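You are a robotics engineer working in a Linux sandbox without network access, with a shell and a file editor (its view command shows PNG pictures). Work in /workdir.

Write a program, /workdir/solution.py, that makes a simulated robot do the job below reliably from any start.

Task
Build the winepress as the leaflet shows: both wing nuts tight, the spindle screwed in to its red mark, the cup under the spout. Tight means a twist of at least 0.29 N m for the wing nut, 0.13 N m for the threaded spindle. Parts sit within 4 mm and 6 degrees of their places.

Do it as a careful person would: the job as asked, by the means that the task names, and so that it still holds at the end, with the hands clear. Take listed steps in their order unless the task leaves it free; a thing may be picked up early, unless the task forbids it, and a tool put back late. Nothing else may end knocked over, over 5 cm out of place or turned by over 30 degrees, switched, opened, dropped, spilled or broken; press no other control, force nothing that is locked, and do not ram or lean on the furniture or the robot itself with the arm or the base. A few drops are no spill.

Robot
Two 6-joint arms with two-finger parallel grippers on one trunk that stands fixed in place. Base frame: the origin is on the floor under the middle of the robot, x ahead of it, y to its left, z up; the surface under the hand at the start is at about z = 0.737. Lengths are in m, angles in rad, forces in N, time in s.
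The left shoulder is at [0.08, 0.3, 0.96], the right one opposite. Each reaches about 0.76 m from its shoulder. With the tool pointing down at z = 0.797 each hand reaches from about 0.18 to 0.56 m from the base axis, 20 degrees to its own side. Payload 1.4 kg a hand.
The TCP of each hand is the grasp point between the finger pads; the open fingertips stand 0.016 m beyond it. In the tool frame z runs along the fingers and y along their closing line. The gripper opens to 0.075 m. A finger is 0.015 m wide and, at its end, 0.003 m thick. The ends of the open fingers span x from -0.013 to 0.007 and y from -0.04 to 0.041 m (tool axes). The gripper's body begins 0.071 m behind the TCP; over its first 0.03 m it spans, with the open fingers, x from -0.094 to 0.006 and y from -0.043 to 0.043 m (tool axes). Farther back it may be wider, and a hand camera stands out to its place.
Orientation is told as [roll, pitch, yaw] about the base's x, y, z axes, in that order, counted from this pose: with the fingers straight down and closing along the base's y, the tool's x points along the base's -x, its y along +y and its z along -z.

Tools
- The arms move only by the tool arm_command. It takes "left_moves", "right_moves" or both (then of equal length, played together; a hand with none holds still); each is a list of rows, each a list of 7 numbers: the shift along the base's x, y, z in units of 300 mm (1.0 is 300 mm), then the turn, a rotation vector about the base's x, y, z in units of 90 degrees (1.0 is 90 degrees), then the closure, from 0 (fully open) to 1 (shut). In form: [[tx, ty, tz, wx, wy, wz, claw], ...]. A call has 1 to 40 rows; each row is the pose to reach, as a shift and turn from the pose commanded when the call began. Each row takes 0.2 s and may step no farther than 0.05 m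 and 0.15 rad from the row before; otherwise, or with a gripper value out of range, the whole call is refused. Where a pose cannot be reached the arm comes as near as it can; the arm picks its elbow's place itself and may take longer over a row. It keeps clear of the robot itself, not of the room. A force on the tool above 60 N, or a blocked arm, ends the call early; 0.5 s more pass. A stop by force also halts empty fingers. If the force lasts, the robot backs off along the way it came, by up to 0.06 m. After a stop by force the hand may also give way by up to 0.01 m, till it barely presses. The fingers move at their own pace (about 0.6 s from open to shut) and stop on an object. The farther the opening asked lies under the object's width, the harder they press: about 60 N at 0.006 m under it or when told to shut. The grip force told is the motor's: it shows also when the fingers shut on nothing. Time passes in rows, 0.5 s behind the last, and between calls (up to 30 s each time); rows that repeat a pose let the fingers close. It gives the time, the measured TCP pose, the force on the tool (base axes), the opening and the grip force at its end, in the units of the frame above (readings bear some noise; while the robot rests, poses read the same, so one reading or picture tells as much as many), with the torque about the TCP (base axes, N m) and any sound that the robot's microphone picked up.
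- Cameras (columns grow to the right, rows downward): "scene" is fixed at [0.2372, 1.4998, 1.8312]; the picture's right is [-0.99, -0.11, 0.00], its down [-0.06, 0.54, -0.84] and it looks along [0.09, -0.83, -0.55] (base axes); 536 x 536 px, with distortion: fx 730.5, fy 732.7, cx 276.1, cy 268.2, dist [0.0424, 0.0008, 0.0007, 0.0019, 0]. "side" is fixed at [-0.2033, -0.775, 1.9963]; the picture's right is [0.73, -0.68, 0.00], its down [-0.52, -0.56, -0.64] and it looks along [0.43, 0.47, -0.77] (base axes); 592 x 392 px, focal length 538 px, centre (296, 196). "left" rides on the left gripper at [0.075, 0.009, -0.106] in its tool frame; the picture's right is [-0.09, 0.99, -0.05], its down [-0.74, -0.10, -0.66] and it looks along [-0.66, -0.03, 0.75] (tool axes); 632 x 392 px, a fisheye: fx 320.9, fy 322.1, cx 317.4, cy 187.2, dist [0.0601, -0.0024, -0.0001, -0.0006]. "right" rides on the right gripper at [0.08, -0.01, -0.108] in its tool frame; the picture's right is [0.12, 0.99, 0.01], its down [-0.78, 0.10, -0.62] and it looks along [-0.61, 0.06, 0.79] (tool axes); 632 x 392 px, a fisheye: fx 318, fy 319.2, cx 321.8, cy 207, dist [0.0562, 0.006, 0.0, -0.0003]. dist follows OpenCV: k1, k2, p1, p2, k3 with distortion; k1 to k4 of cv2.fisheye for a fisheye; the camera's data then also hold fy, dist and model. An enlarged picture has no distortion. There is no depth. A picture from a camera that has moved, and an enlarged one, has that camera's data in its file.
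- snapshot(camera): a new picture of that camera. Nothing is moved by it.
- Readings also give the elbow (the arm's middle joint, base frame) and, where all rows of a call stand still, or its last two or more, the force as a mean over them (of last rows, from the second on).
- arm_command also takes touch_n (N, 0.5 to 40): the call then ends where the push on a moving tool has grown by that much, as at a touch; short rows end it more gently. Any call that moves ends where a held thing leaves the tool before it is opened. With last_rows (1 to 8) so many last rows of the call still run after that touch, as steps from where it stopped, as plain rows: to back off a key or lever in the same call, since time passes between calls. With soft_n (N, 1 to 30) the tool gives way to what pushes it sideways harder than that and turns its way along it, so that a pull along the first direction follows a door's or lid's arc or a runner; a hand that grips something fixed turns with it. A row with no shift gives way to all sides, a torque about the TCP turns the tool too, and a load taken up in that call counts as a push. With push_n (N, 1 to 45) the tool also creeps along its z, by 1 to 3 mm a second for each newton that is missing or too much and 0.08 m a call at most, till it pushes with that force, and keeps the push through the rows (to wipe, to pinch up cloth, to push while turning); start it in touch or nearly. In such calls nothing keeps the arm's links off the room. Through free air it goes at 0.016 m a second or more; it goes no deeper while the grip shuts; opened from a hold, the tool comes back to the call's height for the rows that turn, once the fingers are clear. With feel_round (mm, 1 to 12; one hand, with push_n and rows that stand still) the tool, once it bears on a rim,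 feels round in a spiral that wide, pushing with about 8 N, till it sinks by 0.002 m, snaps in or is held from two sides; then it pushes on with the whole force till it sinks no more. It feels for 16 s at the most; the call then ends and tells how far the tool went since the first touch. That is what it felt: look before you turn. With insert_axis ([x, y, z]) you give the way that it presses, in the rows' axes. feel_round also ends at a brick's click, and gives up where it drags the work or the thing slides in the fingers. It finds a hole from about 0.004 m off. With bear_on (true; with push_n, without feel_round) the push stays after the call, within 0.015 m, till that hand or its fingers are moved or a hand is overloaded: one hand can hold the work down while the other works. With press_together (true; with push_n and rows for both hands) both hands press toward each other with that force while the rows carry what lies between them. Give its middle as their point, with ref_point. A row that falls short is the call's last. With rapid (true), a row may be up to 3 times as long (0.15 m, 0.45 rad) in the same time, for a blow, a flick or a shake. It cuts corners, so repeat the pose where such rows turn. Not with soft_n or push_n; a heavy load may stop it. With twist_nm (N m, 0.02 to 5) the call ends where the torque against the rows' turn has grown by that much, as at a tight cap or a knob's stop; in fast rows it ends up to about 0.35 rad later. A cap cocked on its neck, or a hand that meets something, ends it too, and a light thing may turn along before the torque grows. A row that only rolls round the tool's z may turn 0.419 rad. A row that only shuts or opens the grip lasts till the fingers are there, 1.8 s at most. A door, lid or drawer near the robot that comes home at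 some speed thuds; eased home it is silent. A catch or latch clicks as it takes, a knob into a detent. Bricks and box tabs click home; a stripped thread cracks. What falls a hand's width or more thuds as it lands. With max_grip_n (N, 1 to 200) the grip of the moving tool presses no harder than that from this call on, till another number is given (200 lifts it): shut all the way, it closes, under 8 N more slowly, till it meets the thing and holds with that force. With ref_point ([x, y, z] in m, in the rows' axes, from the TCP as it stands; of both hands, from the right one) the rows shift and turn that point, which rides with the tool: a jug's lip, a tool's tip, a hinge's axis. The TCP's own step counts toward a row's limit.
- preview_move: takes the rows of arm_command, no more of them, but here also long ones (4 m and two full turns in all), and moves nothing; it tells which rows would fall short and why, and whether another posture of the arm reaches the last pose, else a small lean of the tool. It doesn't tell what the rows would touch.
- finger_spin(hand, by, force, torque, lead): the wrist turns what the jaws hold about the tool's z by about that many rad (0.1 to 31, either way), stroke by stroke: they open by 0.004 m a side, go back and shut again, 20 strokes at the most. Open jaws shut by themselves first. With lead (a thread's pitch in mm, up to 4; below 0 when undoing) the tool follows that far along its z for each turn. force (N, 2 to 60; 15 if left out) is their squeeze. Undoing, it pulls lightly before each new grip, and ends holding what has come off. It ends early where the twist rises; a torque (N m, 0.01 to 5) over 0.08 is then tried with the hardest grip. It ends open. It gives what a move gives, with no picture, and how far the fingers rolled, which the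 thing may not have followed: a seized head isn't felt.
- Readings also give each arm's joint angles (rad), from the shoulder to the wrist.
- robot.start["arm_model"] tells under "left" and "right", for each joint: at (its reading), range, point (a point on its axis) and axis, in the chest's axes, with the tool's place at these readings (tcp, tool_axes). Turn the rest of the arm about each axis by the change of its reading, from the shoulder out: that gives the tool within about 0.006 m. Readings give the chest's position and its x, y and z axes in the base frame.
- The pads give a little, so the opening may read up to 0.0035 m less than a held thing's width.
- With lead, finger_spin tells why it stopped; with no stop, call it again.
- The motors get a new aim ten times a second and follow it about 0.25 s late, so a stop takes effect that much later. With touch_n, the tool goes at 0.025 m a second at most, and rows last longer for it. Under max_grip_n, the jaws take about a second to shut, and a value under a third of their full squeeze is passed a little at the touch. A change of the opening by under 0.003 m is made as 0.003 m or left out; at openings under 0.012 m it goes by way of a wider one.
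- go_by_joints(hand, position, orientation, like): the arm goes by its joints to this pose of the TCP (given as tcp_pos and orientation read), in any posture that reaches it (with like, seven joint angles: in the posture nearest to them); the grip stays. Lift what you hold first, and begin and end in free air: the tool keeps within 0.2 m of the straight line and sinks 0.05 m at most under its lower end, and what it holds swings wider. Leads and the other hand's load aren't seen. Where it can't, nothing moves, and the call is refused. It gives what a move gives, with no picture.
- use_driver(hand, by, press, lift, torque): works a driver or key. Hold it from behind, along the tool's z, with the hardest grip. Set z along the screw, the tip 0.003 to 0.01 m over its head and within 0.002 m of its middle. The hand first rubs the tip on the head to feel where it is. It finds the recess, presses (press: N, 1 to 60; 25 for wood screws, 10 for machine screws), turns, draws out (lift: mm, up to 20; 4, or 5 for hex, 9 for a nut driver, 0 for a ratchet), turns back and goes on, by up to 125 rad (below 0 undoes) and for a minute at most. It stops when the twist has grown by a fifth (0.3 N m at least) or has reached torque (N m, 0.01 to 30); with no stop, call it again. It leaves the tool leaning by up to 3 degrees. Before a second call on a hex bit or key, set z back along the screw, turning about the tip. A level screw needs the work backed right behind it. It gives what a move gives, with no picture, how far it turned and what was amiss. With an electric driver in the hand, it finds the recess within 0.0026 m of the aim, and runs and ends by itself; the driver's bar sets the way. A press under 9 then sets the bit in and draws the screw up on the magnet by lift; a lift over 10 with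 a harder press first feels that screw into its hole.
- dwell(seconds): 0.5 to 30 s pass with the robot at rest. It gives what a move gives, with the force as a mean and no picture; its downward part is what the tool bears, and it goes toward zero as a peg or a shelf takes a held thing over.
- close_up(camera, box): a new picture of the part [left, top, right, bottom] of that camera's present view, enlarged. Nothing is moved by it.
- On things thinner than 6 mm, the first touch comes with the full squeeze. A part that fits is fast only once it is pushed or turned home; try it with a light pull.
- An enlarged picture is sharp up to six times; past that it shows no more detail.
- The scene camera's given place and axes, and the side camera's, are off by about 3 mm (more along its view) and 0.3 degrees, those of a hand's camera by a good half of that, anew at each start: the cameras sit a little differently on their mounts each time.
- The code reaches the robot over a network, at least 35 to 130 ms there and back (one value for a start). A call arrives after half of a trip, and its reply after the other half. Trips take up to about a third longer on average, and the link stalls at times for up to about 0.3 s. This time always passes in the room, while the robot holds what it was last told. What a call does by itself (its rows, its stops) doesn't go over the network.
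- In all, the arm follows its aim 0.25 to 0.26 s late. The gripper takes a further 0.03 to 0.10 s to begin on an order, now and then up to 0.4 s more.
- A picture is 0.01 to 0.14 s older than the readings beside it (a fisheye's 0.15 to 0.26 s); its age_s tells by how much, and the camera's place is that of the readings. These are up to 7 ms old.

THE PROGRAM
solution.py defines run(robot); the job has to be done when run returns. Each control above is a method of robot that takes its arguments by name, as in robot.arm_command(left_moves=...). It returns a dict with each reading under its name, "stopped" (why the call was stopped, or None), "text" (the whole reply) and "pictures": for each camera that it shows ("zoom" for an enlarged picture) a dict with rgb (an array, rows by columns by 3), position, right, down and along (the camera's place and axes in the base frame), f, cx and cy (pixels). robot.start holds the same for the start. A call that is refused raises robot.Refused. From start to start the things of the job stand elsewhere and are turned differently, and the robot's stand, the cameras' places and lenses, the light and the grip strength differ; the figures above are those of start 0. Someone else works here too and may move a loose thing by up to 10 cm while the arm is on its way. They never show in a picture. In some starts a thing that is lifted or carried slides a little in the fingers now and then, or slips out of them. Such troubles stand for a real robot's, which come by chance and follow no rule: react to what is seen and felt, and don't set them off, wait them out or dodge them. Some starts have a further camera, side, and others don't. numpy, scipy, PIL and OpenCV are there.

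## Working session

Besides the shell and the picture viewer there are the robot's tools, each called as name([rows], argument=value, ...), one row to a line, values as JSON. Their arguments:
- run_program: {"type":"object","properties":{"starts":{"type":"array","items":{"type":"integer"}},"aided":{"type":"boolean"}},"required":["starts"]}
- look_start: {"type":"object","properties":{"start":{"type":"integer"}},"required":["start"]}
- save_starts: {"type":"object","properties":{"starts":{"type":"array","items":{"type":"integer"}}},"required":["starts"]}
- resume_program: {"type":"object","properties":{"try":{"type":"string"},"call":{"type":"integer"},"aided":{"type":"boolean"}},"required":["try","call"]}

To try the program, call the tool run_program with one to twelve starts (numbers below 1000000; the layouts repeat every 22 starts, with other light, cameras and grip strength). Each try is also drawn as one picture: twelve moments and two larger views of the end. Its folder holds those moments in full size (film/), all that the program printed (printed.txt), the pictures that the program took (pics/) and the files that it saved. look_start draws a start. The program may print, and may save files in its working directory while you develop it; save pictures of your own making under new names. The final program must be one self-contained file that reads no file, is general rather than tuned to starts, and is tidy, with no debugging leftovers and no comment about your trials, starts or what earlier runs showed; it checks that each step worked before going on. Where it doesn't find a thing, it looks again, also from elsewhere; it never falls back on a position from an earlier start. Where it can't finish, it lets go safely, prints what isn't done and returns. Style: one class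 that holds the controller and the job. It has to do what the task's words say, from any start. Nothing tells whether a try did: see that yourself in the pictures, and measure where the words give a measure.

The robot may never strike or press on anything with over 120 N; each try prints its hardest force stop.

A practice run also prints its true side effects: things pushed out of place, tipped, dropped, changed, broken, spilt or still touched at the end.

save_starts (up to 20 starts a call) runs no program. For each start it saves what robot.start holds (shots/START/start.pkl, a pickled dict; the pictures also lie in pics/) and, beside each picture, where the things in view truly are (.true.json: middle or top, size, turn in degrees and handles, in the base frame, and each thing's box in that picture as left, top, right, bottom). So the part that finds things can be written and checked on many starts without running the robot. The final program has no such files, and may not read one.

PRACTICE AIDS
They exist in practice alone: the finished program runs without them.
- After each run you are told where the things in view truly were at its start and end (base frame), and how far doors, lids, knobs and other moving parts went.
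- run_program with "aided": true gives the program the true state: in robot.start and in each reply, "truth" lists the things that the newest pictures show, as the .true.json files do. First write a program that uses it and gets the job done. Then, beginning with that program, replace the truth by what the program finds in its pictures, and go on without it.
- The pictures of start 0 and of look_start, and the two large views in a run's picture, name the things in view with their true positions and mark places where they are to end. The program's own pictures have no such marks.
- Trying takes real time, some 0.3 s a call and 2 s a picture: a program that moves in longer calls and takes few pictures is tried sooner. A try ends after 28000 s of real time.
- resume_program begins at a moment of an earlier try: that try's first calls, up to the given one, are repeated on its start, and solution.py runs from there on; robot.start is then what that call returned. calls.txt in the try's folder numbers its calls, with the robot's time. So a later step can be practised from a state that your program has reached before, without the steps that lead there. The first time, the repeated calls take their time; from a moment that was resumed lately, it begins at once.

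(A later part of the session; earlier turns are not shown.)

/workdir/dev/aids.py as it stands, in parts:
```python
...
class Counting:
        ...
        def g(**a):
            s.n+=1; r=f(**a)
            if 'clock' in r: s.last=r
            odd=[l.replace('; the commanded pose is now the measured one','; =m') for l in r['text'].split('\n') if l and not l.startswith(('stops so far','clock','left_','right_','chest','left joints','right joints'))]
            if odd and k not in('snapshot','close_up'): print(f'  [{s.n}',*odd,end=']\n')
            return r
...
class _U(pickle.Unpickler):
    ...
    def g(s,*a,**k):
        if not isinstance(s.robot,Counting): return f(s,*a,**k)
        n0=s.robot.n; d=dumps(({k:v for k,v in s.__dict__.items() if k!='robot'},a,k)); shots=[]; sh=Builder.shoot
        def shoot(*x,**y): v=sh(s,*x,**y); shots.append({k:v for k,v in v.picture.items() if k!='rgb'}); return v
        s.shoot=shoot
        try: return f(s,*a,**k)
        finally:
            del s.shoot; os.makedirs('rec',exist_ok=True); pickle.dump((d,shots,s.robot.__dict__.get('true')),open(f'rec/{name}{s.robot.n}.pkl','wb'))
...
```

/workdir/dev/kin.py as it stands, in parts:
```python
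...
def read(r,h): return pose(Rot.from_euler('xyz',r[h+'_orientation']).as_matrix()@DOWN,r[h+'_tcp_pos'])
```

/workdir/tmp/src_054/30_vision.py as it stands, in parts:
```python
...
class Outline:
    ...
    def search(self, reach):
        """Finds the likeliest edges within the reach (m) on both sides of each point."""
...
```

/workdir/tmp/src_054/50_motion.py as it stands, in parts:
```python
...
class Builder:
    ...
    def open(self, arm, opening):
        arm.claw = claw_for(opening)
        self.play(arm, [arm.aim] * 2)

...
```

```bash
cd /workdir; grep -o "wing nut [0-9.]* [0-9.]* \[[^]]*\]; wing nut[^]]*\]" runs/056_start69/log.txt; grep -v "^   leg" runs/056_start69/log.txt | cut -c1-150 | sed -n 141,200p
```

```text
wing nut 1.38 0 [0.381, -0.559, 0.745]; wing nut 1.04 0 [0.643, -0.523, 0.745]
wing nut 1.49 1.09 [0.403, -0.521, 0.745]; wing nut 1.09 0.45 [0.643, -0.522, 0.745]
wing nut 1.5 1.14 [0.472, -0.321, 0.745]; wing nut 1.14 0.33 [0.642, -0.522, 0.745]
wing nut 1.3 1.02 [0.419, -0.325, 0.745]; wing nut 1.02 0.6 [0.651, -0.525, 0.749]
wing nut 1.5 0.88 [0.554, -0.496, 0.745]; wing nut 0.81 0.77 [0.547, -0.627, 0.749]
wing nut 1.26 0.47 [0.493, -0.528, 0.749]; wing nut 0.58 0.59 [0.55, -0.638, 0.749]
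wing nut 1.43 0.73 [0.399, -0.047, 0.749]; wing nut 0.73 0.56 [0.551, -0.628, 0.749]
  look513 r[2.6 -0.6 0.9|0.0 0.3 -0.1] wing[0.0 2.0 0.1|5.8 -0.2 -1.6] 55/61
line up [-0.7 -1.2 -9.7|-5.5 0.5 1.6]
  look519 r[1.0 1.1 1.2|-0.2 0.1 0.1] wing[-0.1 -0.0 -0.1|0.1 0.0 -0.0] 42/52
line up [0.3 -1.5 1.0|-0.7 -0.2 -0.2]
  look524 r[1.6 2.7 1.1|-0.5 0.3 0.2] wing[-0.0 -0.2 0.1|-0.4 0.0 -0.1] 46/54
line up [2.8 0.5 1.7|0.3 -0.6 -0.2]
  look530 r[4.5 0.9 -0.5|-0.1 0.7 0.6] wing[0.1 -0.5 0.2|-0.1 -0.4 -0.6] 58/62
line up [0.8 3.7 3.8|0.7 -0.1 0.9]
  look538 r[1.6 0.8 -1.6|-0.0 0.3 0.5] wing[0.0 0.1 0.1|1.1 0.0 -0.6] 59/62
line up [0.1 0.9 7.4|-0.8 -0.6 0.7]
Trying to tighten the left wing nut: the wing nut has turned in the fingers.
## FAIL: call 540 t=1055.0
  look543 r[0.4 -2.1 0.1|0.4 0.1 -0.3] wing[0.0 -1.7 -0.4|-6.5 0.3 -1.5] 65/59
65 64 foot ring 1.37 0 [0.616, 0.139, 0.747]; top ring 1.56 0 [0.754, -0.305, 0.745]; plate 1.54 0 [0.546, 0.35, 0.767]; block 1.62 0 [0.522, -0.583, 
wing nut 1.56 0 [0.398, -0.047, 0.749]; plan wing nut 2.2 right 90 56 0; -;
  look581 r[-0.1 0.4 -0.2|-0.1 -0.1 -0.5] wing[-0.0 -1.5 0.0|-0.0 0.0 -1.1] 64/59
  look583 r[0.8 -1.2 -0.1|0.4 0.2 0.2] wing[-1.0 -1.0 -0.1|-0.0 0.0 0.3] 68/57
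closed 41.3 42.4 [-3.9 0.1 -7.5|0.1 -0.1 0.1]
  look588 r[0.0 0.0 0.0|0.0 0.0 0.0] wing[-0.7 2.6 -1.2|3.5 2.3 2.2] 63/63
in hand [-2.9 -0.9 -5.4|-3.0 -3.6 0.6]
  look592 r[1.7 1.0 0.3|-0.2 0.3 0.1] wing[0.6 2.2 1.3|10.8 -2.1 1.6] 42/57
line up [1.7 -3.1 -15.2|-11.0 2.0 -1.8]
Trying to tighten the left wing nut: the wing nut has turned in the fingers.
## FAIL: call 594 t=1166.1
```

```bash
cd /workdir; cat src/50_motion.py
```

```text
# ---------------------------------------------------------------- the controller and the job

class Failed(Exception):
    """A step did not come out as it should."""


class Undone(Failed):
    """What an earlier step did holds no longer."""


@dataclasses.dataclass
class Move:
    """An arm takes a part, standing at a start pose, by a grip; the end is its next pose, or its turn at its seat."""
    strain: float = math.inf
    arm: Arm = None
    grip: Grip = None
    part: Body = None
    start: np.ndarray = None
    end: np.ndarray = None
    then: "Move" = None  # the other arm's move, if it takes the part over in the air

    def __lt__(self, other):
        return self.strain < other.strain


class Builder:
    """Finds the parts, moves the arms and builds the press."""

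    REST = np.array([0.0, 0.0, 1.76, 1.38, 0.0, 0.0])  # high above the table, the camera looking down on it

    def __init__(self, robot):
        self.robot = robot
        self.arms = [Arm(name, robot.start) for name in ("left", "right")]
        self.press = Body("press", SHAPES["press"], pose((0.55, 0, 0.737)))
        self.table = Body("table", SHAPES["table"], parent=self.press)
        self.trunk = Body("trunk", SHAPES["trunk"], pose(robot.start["chest position"]))
        self.things, self.scale = [self.press], MM
        self.bounds = BENCH * MM  # of the table top, in the press's x and y
        self.surveys = 0
        self.misses = []  # names and places of parts that were not there at a closer look
        self.mishaps = collections.Counter()  # how often each arm has had a setback with each grip
        self.daring = 0.0  # by what share the margins of room and reach are cut, where no way was found with them
        self.tight = []  # the parts that are screwed home
        self.random = np.random.default_rng(0)

    # ------------------------------------------------------------ moving

    def other(self, arm):
        return self.arms[arm is self.arms[0]]

    def play(self, arm, route):
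        """Takes the arm through joint angles, a row each."""
        poses, stopped = arm.commands(route), ""
        while poses and not stopped:
            turns = [rotvec(command @ inv(arm.command)) for command in poses[:40]]
            count = next((k + 1 for k, vector in enumerate(turns) if norm(vector) > 2.7), len(turns))
            rows = [[*(command - arm.command)[:3, 3] / 0.3, *vector / (PI / 2), arm.claw]
                    for command, vector in zip(poses[:count], turns)]
            reply = self.robot.arm_command(**{arm.name + "_moves": np.array(rows).tolist()})
            for each in self.arms:
                each.update(reply)
            arm.command, poses = poses[count - 1], poses[count:]
            stopped = reply["text"] if reply["stopped"] or "out of reach" in reply["text"] else ""
        if stopped and reply["stopped"]:  # both arms are now commanded to where they are
            for each in self.arms:
                each.command, each.aim = each.read, each.joints
        elif norm(arm.lag) < 0.006 and norm(arm.aim - arm.joints) < 0.12:
            stopped = ""
        elif stopped:
            arm.anchor()
        if arm.held and ("left the tool" in stopped or arm.grip.width > 5 and not arm.grips):
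            lost, arm.held = arm.held, None
            lost.attach(None)  # it may be stuck here, or back where it lay
            self.things.append(Body(lost.name, lost.shape, arm.lay, scale=lost.scale))
            raise Failed(f"the {lost.name} slipped out of the fingers")
        if stopped and "left the tool" not in stopped:  # fingers that slide off a fixed part do no harm
            raise Failed(f"the {arm.name} arm was stopped on its way")

    def slide(self, arm, goal, step=0.012):
        """Moves the hand straight to a pose, by about the given step a row."""
        self.play(arm, map(arm.solve, line(arm.place(arm.aim), goal, step) + [goal]))

    def settle(self, arm, goal, within=1.0 * MM, tries=4, touching=False):
        """Brings the hand, or what it holds, to a pose in free air, or just touching, as exactly as the joints allow."""
        point, lever = (np.eye(4), 0.02) if arm.held is None else (arm.held.local, 0.5 * arm.held.radius)
        droop = arm.droop
        for _ in range(tries):
            error = offset(arm.hand.pose @ point, goal @ point)
            if math.hypot(norm(error[:3]), lever * norm(error[3:])) < within:
                break
            arm.trim(0.85 if norm(arm.lag) > 0.003 else 0.5)
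            self.slide(arm, goal, 0.002 + 0.15 * norm(error[:3]))
            if norm(arm.force) > 22 and norm(arm.lag) > 0.003:
                arm.droop = droop
                if touching:
                    break
                raise Failed(f"the {arm.name} hand meets something")

    def open(self, arm, opening):
        arm.claw = claw_for(opening)
        self.play(arm, [arm.aim] * 2)

    # ------------------------------------------------------------ finding ways

    def gaps(self, balls, ignore=()):
        """How far each ball or point is from the things, the table, the trunk and the walls at the table's far and right ends."""
        points, radii = balls[..., :3].reshape(-1, 3), balls[..., 3:].sum(-1).ravel()
        over = carry(inv(self.press.pose), points)[:, :2]
        gaps = np.minimum(over[:, 1] - self.bounds[0, 1], (self.bounds[1] + [0, 0.1] - over).min(1)) + 0.02
        for body in self.things + [self.table, self.trunk]:
            if body not in ignore:
                gaps = np.minimum(gaps, body.distance(points, radii + 0.03))
        return (gaps - radii).reshape(balls.shape[:-1])

    def clearance(self, arm, route):
        """For each set of joint angles: how near arm, hand and load come to anything else."""
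        load = None if arm.held is None else arm.held.skin(arm.held.local)
        balls = np.array([arm.balls(joints, arm.opening, load) for joints in route])
        return np.minimum(self.gaps(balls, [arm.held]).min(1), self.other(arm).apart(balls) - 0.04).clip(None, 0.03)

    def strain(self, arm, tools, opening, ignore=()):
        """How awkward a series of hand poses is: infinite if one is out of reach or too near to something."""
        route, slack = [], 1.0
        for tool in tools:
            route.append(arm.solve(tool))
            slack = min(slack, arm.slack(route[-1]) + 0.1 * self.daring)
            if slack < 0.04:
                return math.inf
        balls = np.array([arm.balls(joints, opening) for joints in route])
        wanted = np.clip(0.15 * norm(balls[0, :, :3] - tools[0][:3, 3], axis=1), 0.004, 0.02)
        room = min(1.0, (self.gaps(balls, ignore) / wanted).min() + self.daring)
        return 0.1 / slack + 0.3 / room + 0.2 * (route[0][0] ** 2 + route[0][4] ** 2) if room > 0.25 else math.inf

    def feasible(self, arm, tool, graze=0.0035):
        """Whether a hand that holds a part can just get to a pose."""
        joints = arm.solve(tool)
        return arm.slack(joints) > -0.04 and self.gaps(arm.balls(joints, arm.opening), [arm.held]).min() > -graze

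    def escape(self, arm, joints):
        """Joint angles that lead in short steps from these into free air."""
        route, ways = [joints], unit(np.array([way for way in np.ndindex(3, 3, 3) if way != (1, 1, 1)]) - 1.0)
        room, count = self.clearance(arm, route)[0], 1
        ways = np.r_[ways, [-arm.forward(joints)[:3, 2]]]
        while room < 0.027 and count < 6 and len(route) < 20:
            tool = arm.forward(route[-1])
            lines = [[arm.inverse(shifted(tool, 0.014 * (k + 1) * way)) for k in range(count)] for way in ways]
            rooms = self.clearance(arm, np.vstack(lines)).reshape(-1, count)
            free = (rooms.min(1) > min(room, 0.006) - 0.001) & [arm.slack(steps[-1]) > 0 for steps in lines]
            gains = (rooms[:, -1] - room + 0.002 * ways[:, 2]) * free
            if gains.max() > 0.0003:
                route, room, count = route + lines[gains.argmax()], rooms[gains.argmax(), -1], 1
            else:
                count += 2
        return route

    def route(self, arm, goal):
        """Joint angles, a row apart, that lead clear of everything to the goal's: as far as free air goes, and the rest."""
        out, back = self.escape(arm, arm.joints), self.escape(arm, goal)[::-1]
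        ends = np.array([out[-1], back[0]])
        room = self.clearance(arm, ends) - 0.003
        above = np.c_[ends[:, 0], np.tile(self.REST[1:4], (2, 1)), ends[:, 4:]]
        for attempt in range(150):
            wild = min(1.0, attempt / 25)
            vias = ends + (above - ends) * self.random.uniform(0, wild, (2, 1))
            vias[:, 1] -= self.random.uniform(0, 0.8 * wild, 2)
            vias += self.random.normal(0, 0.003 * attempt, (2, 6))
            route = arm.paced([ends[0], *np.clip(vias, *arm.limits.T), ends[1]])
            places = np.array([arm.forward(joints)[:3, 3] for joints in route])
            needed = np.min([room[end] + 0.15 * norm(places - places[end], axis=1) for end in (0, -1)], 0)
            if np.all(self.clearance(arm, route) >= np.minimum(needed, 0.025 - 0.00008 * attempt)):
                return out[1:] + route[1:], back[1:]
        raise Failed(f"no free way for the {arm.name} arm")

    def travel(self, arm, goal):
        """Takes the arm through free air to a pose, or to a set of joint angles; the other arm makes way if need be."""
        joints, other, load = goal if goal.ndim == 1 else arm.solve(goal), self.other(arm), arm.held
        if arm.slack(joints) < -0.1:
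            raise Failed(f"a pose is out of the {arm.name} arm's reach")
        for attempt in range(3):
            if goal.ndim > 1 and not other.held and (attempt or other.apart(arm.balls(joints, arm.opening)) < 0.07):
                self.rest(other, 0.7)
            try:
                for leg in filter(None, self.route(arm, np.clip(joints, *arm.limits.T))):
                    self.play(arm, leg + leg[-1:] * 3)
                    self.note("   leg", arm.lag / MM)
                    if norm(arm.lag) > 0.035 and norm(arm.force) > 12:
                        raise Failed(f"the {arm.name} arm is caught")
                    arm.trim(0.85 if norm(arm.lag) > 0.007 else 0.5)
                return
            except Failed as trouble:
                self.note("travel:", trouble)
                if attempt == 2 or arm.held is not load:
                    raise

    def set_jaws(self, arm, opening):
        """Takes the empty hand into free air and gives it an opening there."""
        self.play(arm, self.escape(arm, arm.joints)[1:])
        self.open(arm, opening)

    def rest(self, arm, swing=0.3):
        """Lifts the arm out of the way, swung outward by the given angle."""
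        joints = self.REST + [arm.side * swing, 0, 0, 0, 0, 0]
        if norm(joints - arm.joints) > 0.1:
            self.travel(arm, joints)
```

```bash
cd /workdir; cat > dev/nut2.py <<'EOF'
import glob,re,sys,collections,numpy as np
V=lambda s:np.array([float(x) for x in re.findall(r'-?\d+\.\d',s)])
P=[]
for f in sorted(glob.glob('/workdir/runs/0[456789]*_start*/log.txt')):
    run=f.split('/')[3]
    if int(run[:3])<int(sys.argv[1]) or run[:3]=='055': continue
    name=''; cur=None
    for l in open(f).read().split('\n'):
        m=re.search(r'plan (wing nut|\w+ ring|\w+) (stand )?(.*?); (.*?);',l)
        if m:
            name,st,a,b=m.groups(); g=(a if b=='-' or (a!='-' and float(a.split()[0])<float(b.split()[0])) else b).split(); cur=None
        if l.startswith('closed') and name=='wing nut': cur=dict(run=run.replace('start',''),az=int(g[2]),t=int(g[3]),c=V(l),h=None,out='',exact=False); P.append(cur)
        if not cur: continue
        if 'look' in l and cur['h'] is None: cur['exact']=True
        if l.startswith('in hand'): cur['h']=V(l)
        if 'left the tool' in l and not cur['out']: cur['out']='SLIP'+re.search(r'row (\d+)',l).group(1)
        if l.startswith('thread') and not cur['out']: cur['out']='T'
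import itertools
for (t,),G in itertools.groupby(sorted([p for p in P if p['exact'] or p['h'] is None and p['t']>50],key=lambda p:(p['t'],-p['c'][4])),key=lambda p:(p['t'],)):
    print(t,' '.join('(%.0f %.1f%s)'%(p['c'][2],p['c'][4],' '+p['out']+'@'+p['run'][4:] if 'SLIP' in p['out'] else '') for p in G))
print('rough',' '.join('%d/%d(%.0f %.1f%s)'%(p['az'],p['t'],p['c'][2],p['c'][4],' '+p['out']+'@'+p['run'][4:] if 'SLIP' in p['out'] else '') for p in sorted(P,key=lambda p:(p['az']%180,p['t'])) if not(p['exact'] or p['h'] is None and p['t']>50)))
EOF
python3 dev/nut2.py 48; cat src/40_arm.py | sed -n 1,140p
```

```text
25 (-0 -8.0)
40 (-2 -7.7)
44 (-2 -6.9)
48 (-3 -7.0) (-3 -7.3) (-4 -7.4) (-3 -7.5) (-2 -7.7) (-3 -7.8)
52 (-3 -7.7)
56 (-4 -6.6) (-4 -7.2 SLIP10@69) (-3 -7.2) (-4 -7.5)
64 (-3 -3.6) (-5 -4.1 SLIP6@69) (-4 -4.6 SLIP9@84) (-1 -5.0) (-2 -5.7) (-4 -6.2) (-4 -7.4 SLIP3@30)
72 (-3 -3.9) (-2 -4.0 SLIP19@69) (-2 -4.5) (-3 -4.5 SLIP5@72) (-2 -4.5) (-1 -4.6 SLIP6@71) (-2 -4.7) (-4 -4.7) (-4 -4.8 SLIP7@69) (-4 -4.8) (-2 -4.8) (-7 -5.3) (-1 -5.5 SLIP16@30) (-2 -5.8 SLIP7@71) (-5 -6.1 SLIP4@74) (-3 -6.3) (-6 -6.6 SLIP4@74)
80 (-3 -1.8 SLIP16@71) (-3 -1.9 SLIP5@72) (-4 -2.1) (-3 -2.1) (-4 -2.3) (-3 -2.3 SLIP5@71) (-5 -2.3) (-5 -2.5) (-5 -2.6) (-3 -2.7) (-3 -2.7) (-4 -3.3) (-4 -3.4) (-6 -3.4 SLIP6@69) (-3 -3.7) (-2 -4.0) (-6 -4.0) (-2 -4.5) (-1 -4.8) (-1 -5.2) (-1 -5.4) (3 -8.0)
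88 (-6 -2.4) (-4 -2.6) (-4 -2.8) (-2 -3.7 SLIP12@84) (-0 -4.1) (-1 -4.6) (0 -4.7 SLIP10@71) (-2 -4.7) (-2 -5.0) (-0 -5.3) (-0 -5.5) (-2 -5.6) (-2 -5.7 SLIP16@74) (-1 -6.4) (0 -6.5)
96 (-2 -2.9) (-1 -3.4) (-2 -3.8) (-1 -5.0) (-1 -5.6) (-1 -5.8) (0 -6.1 SLIP10@32) (-1 -6.2) (0 -6.3)
104 (-2 -3.1) (-2 -3.7) (1 -4.9)
112 (-1 -2.7) (-1 -3.1) (-1 -3.1) (0 -3.4) (-1 -3.7) (-0 -4.2)
120 (-0 -2.9) (-1 -3.1) (-0 -3.3) (-1 -3.5) (-0 -3.7) (1 -3.7) (0 -4.0) (-0 -4.1) (-1 -4.2) (-0 -4.9) (-0 -5.4)
128 (1 -4.2) (-0 -4.8) (0 -5.5)
136 (1 -3.5) (2 -4.3) (0 -4.6)
rough 0/0(-1 -6.7) 0/0(-2 -7.5) 0/0(0 -8.7) 0/0(-1 -6.0) 0/18(1 -5.8 SLIP4@45) 0/18(1 -6.8) 0/18(0 -4.5) 180/18(-0 -3.0) 0/18(0 -5.7 SLIP4@73) 0/32(2 -6.6) 0/32(3 -3.8) 0/32(2 -6.5) 90/0(-2 -5.6) 90/0(1 -5.4) 90/0(2 -4.9 SLIP14@69) 90/18(0 -4.9) 90/18(1 -5.3) 90/18(2 -6.0) 90/18(0 -2.7) 90/18(-0 -3.2) 90/18(1 -4.9) 90/18(-0 -3.3) 90/18(0 -3.4) 90/18(1 -3.6) 90/32(3 -5.2) 90/32(3 -5.9) 90/32(7 -8.2 SLIP5@69) 90/32(4 -5.6) 90/40(4 -7.2) 90/40(2 -5.9) 90/46(4 -4.8) 90/46(3 -3.9) 112/0(-0 -7.2)
# ---------------------------------------------------------------- one arm

TOOL_DOWN = np.diag([-1.0, 1.0, -1.0])
FULL_OPENING = 0.075


def tool_pose(at, azimuth, tilt):
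    """A tool pose with a level closing line; the fingers lean from straight down toward the azimuth."""
    return pose(at, rot(azimuth * UP) @ rot([0, -tilt, 0]) @ TOOL_DOWN)


def claw_for(opening):
    return float(np.clip(1 - opening / FULL_OPENING, 0, 1))


def camera_pose(picture):
    axes = np.c_[picture["right"], picture["down"], picture["along"]]
    return pose(picture["position"], Rotation.from_matrix(axes).as_matrix())


class Arm:
    """Kinematics of an arm, and a running estimate of how its true hand differs from the readings.

    Joint angles are (swing, shoulder, elbow, wrist pitch, wrist yaw, roll) as read, signed alike for both arms.
    The errors are the joints' backlash (6), their offsets (6), their sag (3), a shift of the whole arm (3) and
    the shift and turn of the camera on its bracket (6)."""

    LEAD, UPPER, FORE, CRANK, WRIST = 0.02, 0.264, 0.2523, 0.2402, 0.074
    TOOL = np.array([0.044, 0.0, 0.1662])
    HOME = np.array([0.0, 0.47, 1.615, 1.057, 0.0, 0.0])  # here the offsets leave the TCP's place true
    PLAY = np.array([0.0022, 0.0022, 0.0015, 0.004, 0.006, 0.006])
    FRICTION = np.array([0.001, 0.004, 0.0015, 0.011, 0.007, 0.009])  # how far each joint trails its command
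    DROOPS = np.array([[-20, -50, -40, -80, -35, -35], [20, 45, 110, 35, 35, 35]]) / 1000  # how far each may rest off it

    def __init__(self, name, start):
        self.name, self.side = name, 1 if name == "left" else -1
        model = start["arm_model"][name]
        self.base = np.array(start["chest position"]) + [*model["point"][0][:2], model["point"][1][2]]
        self.limits = np.delete(np.array(model["range"]), 2, 0) - np.array([0, 0, 0, 0, PI / 2, 0])[:, None]
        self.limits[0], self.limits[2, 0], self.limits[4] = (-1.9, 1.9), self.CRANK + 0.12, (-1.35, 1.35)
        self.home = self.forward(self.HOME)
        self.home_motion = self.home[:3, :3] @ self.motions(self.HOME)[:3]
        self.errors = np.r_[np.zeros(12), 0.0015, 0.004, 0.015, np.zeros(9)]
        self.doubt = np.diag(np.r_[self.PLAY, 0.007, 0.004, 0.018, 0.06, 0.025, 0.045, 0.003, 0.004, 0.01,
                                   0.001, 0.001, 0.002, [0.001] * 3, [0.003] * 3] ** 2)
        self.hand = Body("hand", gripper_shape(75))
        self.held = self.grip = self.lay = None  # the part in the hand, how it is held and how it lay before
        self.joints = self.inverse(self.reading(start))
        self.lead, self.claw = np.zeros(6), 0.0
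        self.anchor()
        self.mount = inv(self.reading(start)) @ camera_pose(start["pictures"][name])
        self.camera = View(start["pictures"][name], self.hand, self.mount)
        self.update(start)

    def reading(self, reply):
        axes = Rotation.from_euler("xyz", reply[self.name + "_orientation"]).as_matrix() @ TOOL_DOWN
        return pose(reply[self.name + "_tcp_pos"], axes)

    def links(self, joints):
        """Shoulder, elbow, pitch joint and wrist centre; the wrist's axes; the tool's pose."""
        swing, shoulder, elbow, pitch, yaw, roll = joints
        out = np.array([math.cos(swing), math.sin(swing), 0])
        points = [self.base + self.LEAD * out]
        for length, angle in ((self.UPPER, shoulder), (self.FORE, shoulder + elbow - self.CRANK),
                              (self.WRIST, shoulder + elbow + pitch)):
            points.append(points[-1] + length * (math.sin(angle) * out + math.cos(angle) * UP))
        wrist = rot(swing * UP) @ rot([0, shoulder + elbow + pitch, 0])
        axes = wrist @ rot([yaw, 0, 0]) @ rot(roll * UP)
        return points, wrist, pose(points[-1] + axes @ self.TOOL, axes)

    def forward(self, joints):
        """The tool's pose as it is read."""
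        return self.links(joints)[2]

    def inverse(self, tool):
        """Joint angles for a tool pose as it is read, whatever the limits; if it is too far, the elbow bends back."""
        centre = tool[:3, 3] - tool[:3, :3] @ self.TOOL - self.base
        swing = heading(centre)
        axes = rot(-swing * UP) @ tool[:3, :3]
        lean = math.atan2(axes[0, 2], axes[2, 2]) % (2 * PI)
        out = norm(centre[:2]) - self.LEAD - self.WRIST * math.sin(lean)
        high = centre[2] - self.WRIST * math.cos(lean)
        cosine = (out ** 2 + high ** 2 - self.UPPER ** 2 - self.FORE ** 2) / (2 * self.UPPER * self.FORE)
        bend = math.acos(max(-1.0, cosine)) if cosine < 1 else 1 - cosine
        shoulder = math.atan2(out, high) - math.atan2(self.FORE * math.sin(bend), self.UPPER + self.FORE * math.cos(bend))
        return np.array([swing, shoulder, bend + self.CRANK, lean - shoulder - bend - self.CRANK,
                         -math.asin(max(-1.0, min(1.0, axes[1, 2]))), math.atan2(axes[1, 0], axes[1, 1])])

    def slack(self, joints):
        """How far the joints are from their limits; negative if the pose is out of reach."""
        both = np.array([joints, joints + self.errors[6:12]])
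        bend = both[:, 2].min() - self.CRANK
        return min((both - self.limits[:, 0]).min(), (self.limits[:, 1] - both).min(), 0.7 * (bend * abs(bend) - 0.04))

    def levers(self, joints):
        """How much of its greatest load shoulder, elbow and wrist pitch each bear."""
        angles = np.cumsum(joints[1:4]) - [0, self.CRANK, 0]
        lengths = [self.UPPER, self.FORE, self.WRIST + 0.04 * math.cos(joints[4])]
        return np.cumsum((lengths * np.sin(angles))[::-1])[::-1] / [0.4, 0.3, 0.11]

    def joint_errors(self, joints):
        return self.errors[:6] + self.errors[6:12] + np.r_[0, self.errors[12:15] * self.levers(joints), 0, 0]

    def place(self, joints):
        """Where the hand truly is at these joint angles."""
        return shifted(self.forward(joints + self.joint_errors(joints)), self.shift) @ self.bracket

    def solve(self, true_pose):
        """The joint angles at which the hand truly is at this pose."""
        joints = self.inverse(shifted(true_pose @ inv(self.bracket), -self.shift))
        return joints - self.joint_errors(joints - self.errors[6:12])

    def commands(self, route):
        """The poses to command, a row each, so that the soft and sticky joints follow a route of joint angles."""
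        poses = [self.command]
        for joints in route:
            self.lead, self.aim = np.clip(self.lead + 5 * (joints - self.aim), -self.FRICTION, self.FRICTION), joints
            poses += line(poses[-1], self.forward(np.clip(joints + self.lead - self.droop, *self.limits.T)), 0.048)
        return poses[1:]

    def anchor(self):
        """Works out anew, from where the arm stands and its usual droop, which pose is commanded."""
        self.aim, self.droop = self.joints, np.array([0, -0.005, 0.018, -0.018, 0, 0])
        self.command = self.forward(self.aim + self.lead - self.droop)

    def trim(self, share):
        """Puts a share of the way that the joints are off their aim down to their droop."""
        miss = np.clip(share * (self.joints - self.aim), *(self.DROOPS - self.droop))
        self.droop, self.aim = self.droop + miss, self.aim + miss

    @property
    def grips(self):
        """Whether something keeps the jaws from closing as far as they are told."""
        return self.opening > (1 - self.claw) * FULL_OPENING + 0.003

    @property
    def lag(self):
        """From where the hand is to where it is meant to be."""
        return (self.forward(self.aim) - self.read)[:3, 3]
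```

```bash
cd /workdir; python3 dev/slides.py 53 | cut -c1-260; cat dev/x10.py; for s in 71 72 74; do echo == $s; grep -v "^   leg\|look" runs/055_start$s/log.txt 2>/dev/null | cut -c1-170 | sed -n 3,26p; done
```

```text
053_102 0
053_48 22 stav:carry4mm3d stav:lift[-2.  1.  2.] stav:carry4mm2d stav:carry3mm3d wing:carry3mm1d
053_51 0
053_52 1 foot:SLIP-press9
053_59 24 stav:carry6mm4d stav:carry5mm3d stav:carry3mm2d stav:carry4mm2d wing:carry2mm7d
053_61 22 stav:carry3mm2d stav:carry3mm1d stav:carry3mm3d stav:carry3mm3d stav:carry5mm4d wing:carry2mm9d wing:carry2mm4d
053_66 17 stav:carry3mm3d stav:carry4mm2d stav:carry3mm3d stav:carry4mm6d stav:carry3mm2d
053_76 24 stav:lift[14.  1.  6.] stav:carry3mm4d stav:carry6mm3d stav:carry3mm2d
053_77 22 stav:lift[-4. -1.  0.] stav:carry8mm7d stav:lift[-3. -0.  2.] stav:carry5mm6d stav:carry4mm4d wing:SLIP-press3
053_78 26 stav:lift[-3.  0.  1.] stav:carry9mm9d stav:carry3mm3d stav:lift[-3. -1.  1.] stav:carry6mm8d stav:lift[-3.  0. -2.] stav:carry13mm11d stav:lift[-3. -0.  1.] stav:carry10mm8d stav:lift[-3. -1.  2.] stav:carry4mm6d stav:carry4mm1d plat:SLIP-carry6thud
053_82 25 stav:carry3mm3d stav:carry3mm1d stav:lift[-3. -1.  0.] stav:carry8mm7d stav:carry3mm3d
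053_84 25 stav:carry3mm4d stav:carry3mm2d stav:lift[-4. -1. -1.] stav:carry3mm1d stav:carry3mm1d plat:carry3mm1d wing:carry1mm6d wing:SLIP-press9 wing:SLIP-press12
054_124 15 stav:carry4mm4d stav:lift[-4. -1.  1.]
054_69 23 foot:SLIP-lift6 foot:carry3mm3d stav:carry4mm3d stav:carry4mm4d stav:carry3mm2d stav:carry5mm4d stav:carry3mm1d stav:carry3mm3d stav:carry3mm2d stav:carry3mm2d wing:SLIP-press5 wing:carry4mm2d wing:carry1mm9d wing:SLIP-press7
054_71 19 stav:carry3mm1d stav:lift[ 0. -0. -3.] stav:carry5mm2d stav:carry3mm2d stav:carry4mm2d wing:SLIP-lift6 wing:carry1mm6d wing:SLIP-carry10thud
054_72 27 stav:lift[9. 1. 2.] wing:SLIP-press5 wing:carry3mm8d
054_73 21 foot:carry3mm1d stav:carry3mm3d stav:carry3mm1d spin:carry3mm2d spin:SLIP-press1
054_74 22 stav:carry4mm5d plat:carry3mm1d wing:SLIP-carry16thud wing:SLIP-carry4 wing:SLIP-carry4
054_88 21 stav:carry4mm4d wing:carry1mm6d wing:carry4mm10d wing:SLIP-press3
054_99 21 stav:lift[-3. -1. -0.] stav:carry3mm3d stav:carry5mm4d wing:carry2mm5d wing:carry2mm6d
055_71 7
055_72 6 wing:SLIP-press7 wing:SLIP-press6
055_73 6
055_74 12 wing:carry1mm4d wing:SLIP-press12 wing:SLIP-press13 wing:SLIP-press19 wing:carry4mm2d wing:carry0mm4d
055_88 5
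055_99 6 wing:carry1mm4d
056_124 8 wing:carry2mm7d wing:carry3mm7d
056_69 17 wing:SLIP-carry5 wing:SLIP-carry6 wing:SLIP-carry19 wing:SLIP-carry14 wing:SLIP-lift6 wing:SLIP-carry10thud wing:carry2mm6d wing:carry3mm11d
056_71 13 wing:carry2mm4d wing:carry2mm4d wing:SLIP-carry5 wing:SLIP-press7 wing:SLIP-carry16
056_72 7 wing:SLIP-carry5
056_73 8 wing:carry2mm6d wing:SLIP-lift4
056_74 7 wing:carry1mm5d
FORCES=(200,20,10); RAISE=1.0
def run(robot):
    import traceback
    b=begin(robot); out=sys.stdout; sys.stdout=open('log.txt','w'); F=[200]; t0=time.time()
    real=robot.arm_command
    class R:
        start=robot.start; Refused=robot.Refused
        def __getattr__(s,k): return (lambda **a: real(**a,max_grip_n=F[0])) if k=='arm_command' else getattr(robot,k)
    b.robot.r=R()
    b.survey(); path=[b.press.spot(0,-POST_Y,z) for z in (STUD_TOP,STUD_TOP-6)]
    k0=int(abs(b.press.at[0])*1e4)
    for k in range(6):
        try:
            F[0]=FORCES[(k+k0)%3]
            move=b.fetch(b.loose('wing nut'),path); arm=move.arm; nut=arm.held
            def state():
                b.look([b.shoot(arm,nut.middle,0.035)],{nut:b.in_hand(arm,0.5)},reach=0.003)
                tips=carry(nut.local,np.array([[20.8,0,16.4],[-20.8,0,16.4]])*b.scale)/MM
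                return f'x {tips[0,0]:.1f} {tips[1,0]:.1f} d {16-tips[0,2]:.1f} {16-tips[1,2]:.1f} g {math.degrees(math.acos(-nut.local[2,2])):.0f} w {arm.opening/MM:.1f} N {arm.squeeze:.0f}'
            print('RES',F[0],arm.grip.tilt,round(math.degrees(math.acos(arm.lay[2,2]))),'|',state()); start=arm.hand.pose
            for j in range(2):
                up=shifted(tool_pose(start[:3,3],heading(start[:3,3]-arm.base),35*DEG),0.03*UP)
                b.travel(arm,up); b.robot.dwell(seconds=10); b.travel(arm,start)
                print('RES      ',state())
            b.mishaps[arm,arm.grip]+=1; g=arm.grip; b.lay_aside(arm); b.mishaps.clear()
            if arm.held: b.lay_down(arm,arm.lay)
        except Exception as e:
            print('RES FAIL',F[0],b.robot.n,e)
            if not isinstance(e,Failed): traceback.print_exc(file=sys.stdout)
            try: b.withdraw(); b.survey()
            except Exception as e: print('RES FAIL2',e)
    sys.stdout=out; print('real',round(time.time()-t0))
== 71
wing nut 1.5 0 [0.332, -0.242, 0.735]; plan wing nut 1.3 right 90 88 0; -;
closed 41.0 42.1 [0.2 -0.5 -5.4|-0.3 0.2 0.1]
in hand [1.1 -2.0 -5.0|-6.9 0.8 -0.2]
RES 20 88 98 | x 1.3 2.1 d 2.9 8.9 g 89 w 41.0 N 16
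RES       x 1.4 2.3 d 3.0 9.3 g 89 w 41.0 N 16
RES       x 1.5 2.5 d 3.1 9.5 g 89 w 41.0 N 16
wing nut 1.14 0 [0.332, -0.265, 0.736]; plan wing nut 1.2 right 90 88 0; -;
closed 41.2 42.1 [-1.7 -0.8 -6.0|0.2 -0.9 -0.2]
in hand [-0.9 2.8 -4.0|9.4 -1.0 0.9]
RES 10 88 98 | x 0.6 -0.5 d 9.8 2.3 g 87 w 41.0 N 11
RES       x 1.4 -0.2 d 11.1 2.9 g 87 w 41.0 N 11
RES       x 1.8 0.1 d 11.9 3.3 g 87 w 41.0 N 11
wing nut 1.48 0 [0.331, -0.268, 0.735]; plan wing nut -; 2.9 right 90 120 0;
closed 41.0 42.1 [-0.7 -0.3 -4.2|0.3 -0.3 0.2]
in hand [1.5 -0.1 -4.5|-0.6 -1.7 -0.2]
wing nut 1.31 0 [0.492, -0.312, 0.735]; plan wing nut 1.7 right 90 96 0; -;
closed 40.7 42.1 [-0.9 3.8 -3.8|-0.9 -0.6 0.1]
in hand [1.3 -2.2 -4.8|-8.0 -1.5 1.6]
RES 200 96 98 | x 2.0 1.2 d 2.8 9.4 g 95 w 40.7 N 47
RES       x 2.3 1.7 d 3.3 10.2 g 96 w 40.7 N 48
RES       x 2.5 1.9 d 3.5 10.6 g 96 w 40.7 N 48
wing nut 1.39 0 [0.448, -0.347, 0.736]; plan wing nut 1.2 right 90 72 0; -;
closed 40.9 42.1 [-2.6 2.7 -3.8|-0.4 -1.2 0.6]
in hand [1.5 1.8 -4.0|8.0 -7.7 5.7]
== 72
wing nut 1.51 0 [0.438, -0.272, 0.748]; plan wing nut 1.6 right 90 96 0; -;
closed 40.0 40.9 [-2.6 0.7 -2.5|-0.1 -0.7 0.1]
in hand [-2.4 0.1 -1.9|0.6 -0.6 0.2]
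RES 200 96 116 | x -2.0 -2.2 d 3.0 2.7 g 94 w 39.7 N 51
RES       x -1.8 -1.9 d 3.4 3.1 g 94 w 39.7 N 51
RES       x -1.7 -1.8 d 3.6 3.3 g 94 w 39.7 N 51
  [52 stopped in row 7 (right hand): the held thing left the tool; =m]
travel: the wing nut slipped out of the fingers
RES FAIL 200 52 the wing nut slipped out of the fingers
64 foot ring 1.35 0 [0.749, -0.346, 0.75]; top ring 1.58 0 [0.597, 0.183, 0.748]; beam 1.42 0 [0.552, -0.55, 0.753]; plate 1.52 0 [0.607, 0.422, 0.77]; block 1.59 0 [0.43
wing nut 1.5 0 [0.436, -0.277, 0.747]; plan wing nut 1.8 right 90 88 0; -;
closed 40.0 40.9 [-4.8 -0.3 -1.8|0.2 -0.9 -0.3]
in hand [-1.9 0.2 -1.1|0.9 -0.7 -0.2]
RES 20 88 116 | x -2.2 -1.5 d 1.8 1.8 g 87 w 40.0 N 16
RES       x -2.0 -1.2 d 2.1 2.3 g 86 w 40.0 N 16
  [101 stopped in row 6 (right hand): the held thing left the tool; =m]
travel: the wing nut slipped out of the fingers
RES FAIL 20 101 the wing nut slipped out of the fingers
63 foot ring 1.33 0 [0.749, -0.346, 0.75]; top ring 1.58 0 [0.597, 0.184, 0.748]; beam 1.46 0 [0.552, -0.55, 0.753]; plate 1.54 0 [0.609, 0.423, 0.77]; block 1.56 0 [0.43
wing nut 1.51 0 [0.431, -0.24, 0.752]; plan wing nut 1.8 right 90 48 0; -;
closed 40.3 40.9 [-2.0 0.4 -8.0|-0.4 0.4 0.4]
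in hand [-3.8 -0.2 -8.3|0.1 6.8 0.3]
RES 10 48 0 | x -1.4 -1.8 d 9.1 8.9 g 55 w 40.3 N 12
RES       x -1.1 -1.7 d 9.5 9.1 g 55 w 40.3 N 12
== 74
wing nut 1.52 0 [0.463, -0.472, 0.738]; plan wing nut -; 3.3 right 90 32 0;
closed 43.6 44.4 [4.5 -0.0 -5.9|-0.4 0.9 -0.1]
in hand [1.0 0.7 -4.2|-0.2 -0.1 0.2]
wing nut 1.52 0 [0.507, -0.439, 0.738]; plan wing nut -; 2.7 right 90 120 0;
jaws -3
closed 43.6 44.4 [0.4 1.6 -4.2|-0.0 -0.1 0.0]
in hand [0.6 -0.0 -3.4|0.6 0.2 1.3]
wing nut 1.53 0 [0.434, -0.481, 0.738]; plan wing nut -; 2.4 right 90 112 0;
closed 43.6 44.4 [-1.3 0.1 -3.2|0.0 -0.6 0.3]
in hand [0.3 -0.1 -2.9|-0.3 -0.4 0.7]
wing nut 1.56 0 [0.428, -0.498, 0.738]; plan wing nut -; 2.5 right 90 128 0;
closed 43.6 44.4 [0.2 0.6 -3.1|-0.1 -0.3 0.2]
in hand [0.1 -0.1 -2.9|0.0 0.1 0.4]
wing nut 1.49 0 [0.455, -0.484, 0.738]; plan wing nut -; 2.4 right 90 120 0;
closed 43.6 44.4 [-0.7 1.0 -3.5|0.1 -0.7 0.4]
in hand [1.3 0.0 -3.1|0.3 -0.7 0.5]
wing nut 1.53 0 [0.424, -0.49, 0.738]; RES FAIL 20 149 no way to take the wing nut to its place
58 foot ring 1.4 0 [0.748, -0.342, 0.74]; top ring 1.59 0 [0.715, 0.28, 0.739]; beam 1.43 0 [0.526, -0.213, 0.743]; plate 1.39 0 [0.598, 0.446, 0.762]; block 1.54 0 [0.43
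wing nut 1.55 0 [0.422, -0.49, 0.738]; plan wing nut 4.1 right 90 104 0; 2.3 right 90 120 0;
closed 43.6 44.4 [-0.1 0.9 -3.5|-0.2 -0.1 -0.1]
in hand [0.2 -0.1 -3.2|-0.3 0.5 0.3]
wing nut 1.55 0 [0.468, -0.477, 0.738]; plan wing nut 2.2 right 90 96 0; -;
closed 43.6 44.4 [-2.6 -1.3 -2.7|-0.1 -0.9 -0.4]
in hand [-2.7 0.0 -1.4|0.1 -0.9 -0.2]
```

```bash
cd /workdir; cat dev/aids.py | head -70; sed -n 316,320p runs/056_start69/calls.txt | cut -c1-300; ls runs/056_start69 | head -20; ls runs/056_start69/rec | tr '\n' ' ' | cut -c1-600
```

```text
import pickle, json, time, sys, os, glob as _g
from PIL import Image
np.set_printoptions(precision=2,suppress=True,linewidth=170)
def draw(view,outlines,sc=1):
    im=cv2.resize(view.picture['rgb'],None,fx=sc,fy=sc,interpolation=cv2.INTER_CUBIC)
    for o in outlines:
        if o.view is not view or not len(o): continue
        uv=(view.project(o.body.point(o.local))+0.5)*sc-0.5
        for k,u in enumerate(uv):
            c=(255,255,0) if o.match is None else ((0,255,255) if o.match[k]>0.4 else (255,0,255))
            if np.abs(u).max()<9000: cv2.circle(im,(int(u[0]*16),int(u[1]*16)),6,c,-1,cv2.LINE_AA,4)
    return im
def tile(ims,nc,f='/workdir/tmp/m1.png'):
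    H=max(i.shape[0] for i in ims); W=max(i.shape[1] for i in ims); nr=(len(ims)+nc-1)//nc
    o=np.zeros((H*nr,W*nc,3),np.uint8)
    for k,im in enumerate(ims): o[(k//nc)*H:(k//nc)*H+im.shape[0],(k%nc)*W:(k%nc)*W+im.shape[1]]=im
    Image.fromarray(o).save(f)
def truth(i):
    seen={}
    for f in _g.glob(f'/workdir/shots/{i}/pics/*.true.json'):
        for t in json.load(open(f))['things']: seen[(t['name'],tuple(t['centre']))]=t
    return list(seen.values())
def tw(t): return np.r_[t[:3]/MM,t[3:]/DEG].round(1)
Builder.note=lambda s,*a,**k: print(*a,flush=True,**k)
class Fake:
    def __init__(s,start): s.start=start
def survey_of(i):
    log=pickle.load(open(sorted(_g.glob(f'/workdir/runs/00[89]_start{i}/survey.pkl'))[-1],'rb'))
    b=Builder(Fake(log['start'])); A={a.name:a for a in b.arms}
    return b,[(A[n],View(p,Body('h',gripper_shape(4),read),A[n].mount)) for n,read,p in log['shots']],log
def true_scale(i):
    t={x['name']:x for x in truth(i)}
    return t['cross beam']['size'][0]/0.216, t['slotted foot ring']['foot_top_z'][0]
NAMES={'slotted foot ring':'foot ring','beech stave':'stave','grooved top ring':'top ring','pressing plate':'plate','cross beam':'beam','juice cup':'cup','wing nut':'wing nut'}
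def true_world(i):
    sc,z=true_scale(i); out=[]
    for t in truth(i):
        n=NAMES[t['name']]
        if n!='wing nut': out.append(Body(n,SHAPES[n],pose((*t['centre'][:2],z+(n=='stave')*0.006*sc))@turn(z=t['yaw']*DEG),scale=sc*MM))
    return out
import io
class _P(pickle.Pickler):
    def persistent_id(s,o):
        if isinstance(o,Shape):
            return next((('S',n) for n,x in SHAPES.items() if x is o),None)
        if isinstance(o,type) and o.__name__ in('Body','Arm','Shape','Solid','View','Grasp','Outline','Plan'): return ('C',o.__name__)
class _U(pickle.Unpickler):
    def persistent_load(s,k): return SHAPES[k[1]] if k[0]=='S' else globals()[k[1]]
def dumps(o): f=io.BytesIO(); _P(f).dump(o); return f.getvalue()
def loads(d): return _U(io.BytesIO(d)).load()
def dump(b): return dumps({k:v for k,v in b.__dict__.items() if k!='robot'})
def restore(f,robot=None,cls=None):
    cls=cls or Builder; b=cls.__new__(cls); b.__dict__.update(loads(pickle.load(open(f,'rb')))); b.robot=robot
    for k,v in dict(misses=[],surveys=1,mishaps=collections.Counter(),tight=[],daring=0.0).items(): b.__dict__.setdefault(k,v)
    for a in b.arms:
        a.__dict__.pop("socket",None); a.__dict__.setdefault("squeeze",0); a.limits[4]=(-1.35,1.35)
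        if a.aim.ndim==2:
            a.aim=a.inverse(a.aim); a.lead=np.zeros(6); a.droop=np.array([0,-6,22,-21,0,0])*1e-3; a.command=a.forward(a.aim-a.droop)
    return b
def why(b,arm,T,opening,ignore=()):
    q=arm.solve(T); B=arm.balls(q,opening); w=np.clip(0.15*norm(B[:,:3]-T[:3,3],axis=1),0.004,0.02); g=b.gaps(B,ignore); k=np.argmin(g/w)
    body=min([x for x in b.scene+[b.trunk] if x not in ignore],key=lambda x:x.distance(B[k:k+1,:3])[0])
    return f"slack {arm.slack(q):.2f} gap {g[k]*1e3:.1f}/{w[k]*1e3:.0f} ball {(carry(inv(T),B[k,:3])*1e3).round()} {body.name}"
class _P(pickle.Pickler):
    def persistent_id(s,o):
        if isinstance(o,Shape): return next((('S',n) for n,x in SHAPES.items() if x is o),None)
        if isinstance(o,type) and o.__name__ in('Body','Arm','Shape','Solid','View','Grip','Outline'): return ('C',o.__name__)
class Counting:
    """dev proxy: counts calls"""
    def __init__(s,robot,n=0): s.r=robot; s.n=n; s.start=robot.start; s.Refused=robot.Refused; s.last=robot.start
316 626.3 s arm_command
317 628.1 s arm_command
318 631.4 s arm_command
319 632.4 s arm_command
320 637.2 s arm_command
calls.txt
cp_209.pkl
cp_26.pkl
cp_276.pkl
cp_318.pkl
cp_383.pkl
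cp_448.pkl
cp_54.pkl
cp_540.pkl
cp_594.pkl
cp_70.pkl
film
film.png
log.txt
look104.jpg
look106.jpg
look115.jpg
look128.jpg
look130.jpg
look135.jpg
get_bearings101.pkl get_bearings123.pkl get_bearings125.pkl get_bearings145.pkl get_bearings147.pkl get_bearings171.pkl get_bearings173.pkl get_bearings194.pkl get_bearings196.pkl get_bearings215.pkl get_bearings217.pkl get_bearings219.pkl get_bearings221.pkl get_bearings223.pkl get_bearings226.pkl get_bearings228.pkl get_bearings230.pkl get_bearings232.pkl get_bearings234.pkl get_bearings237.pkl get_bearings239.pkl get_bearings261.pkl get_bearings263.pkl get_bearings282.pkl get_bearings284.pkl get_bearings286.pkl get_bearings288.pkl get_bearings290.pkl get_bearings293.pkl get_bearings295.pkl 
```

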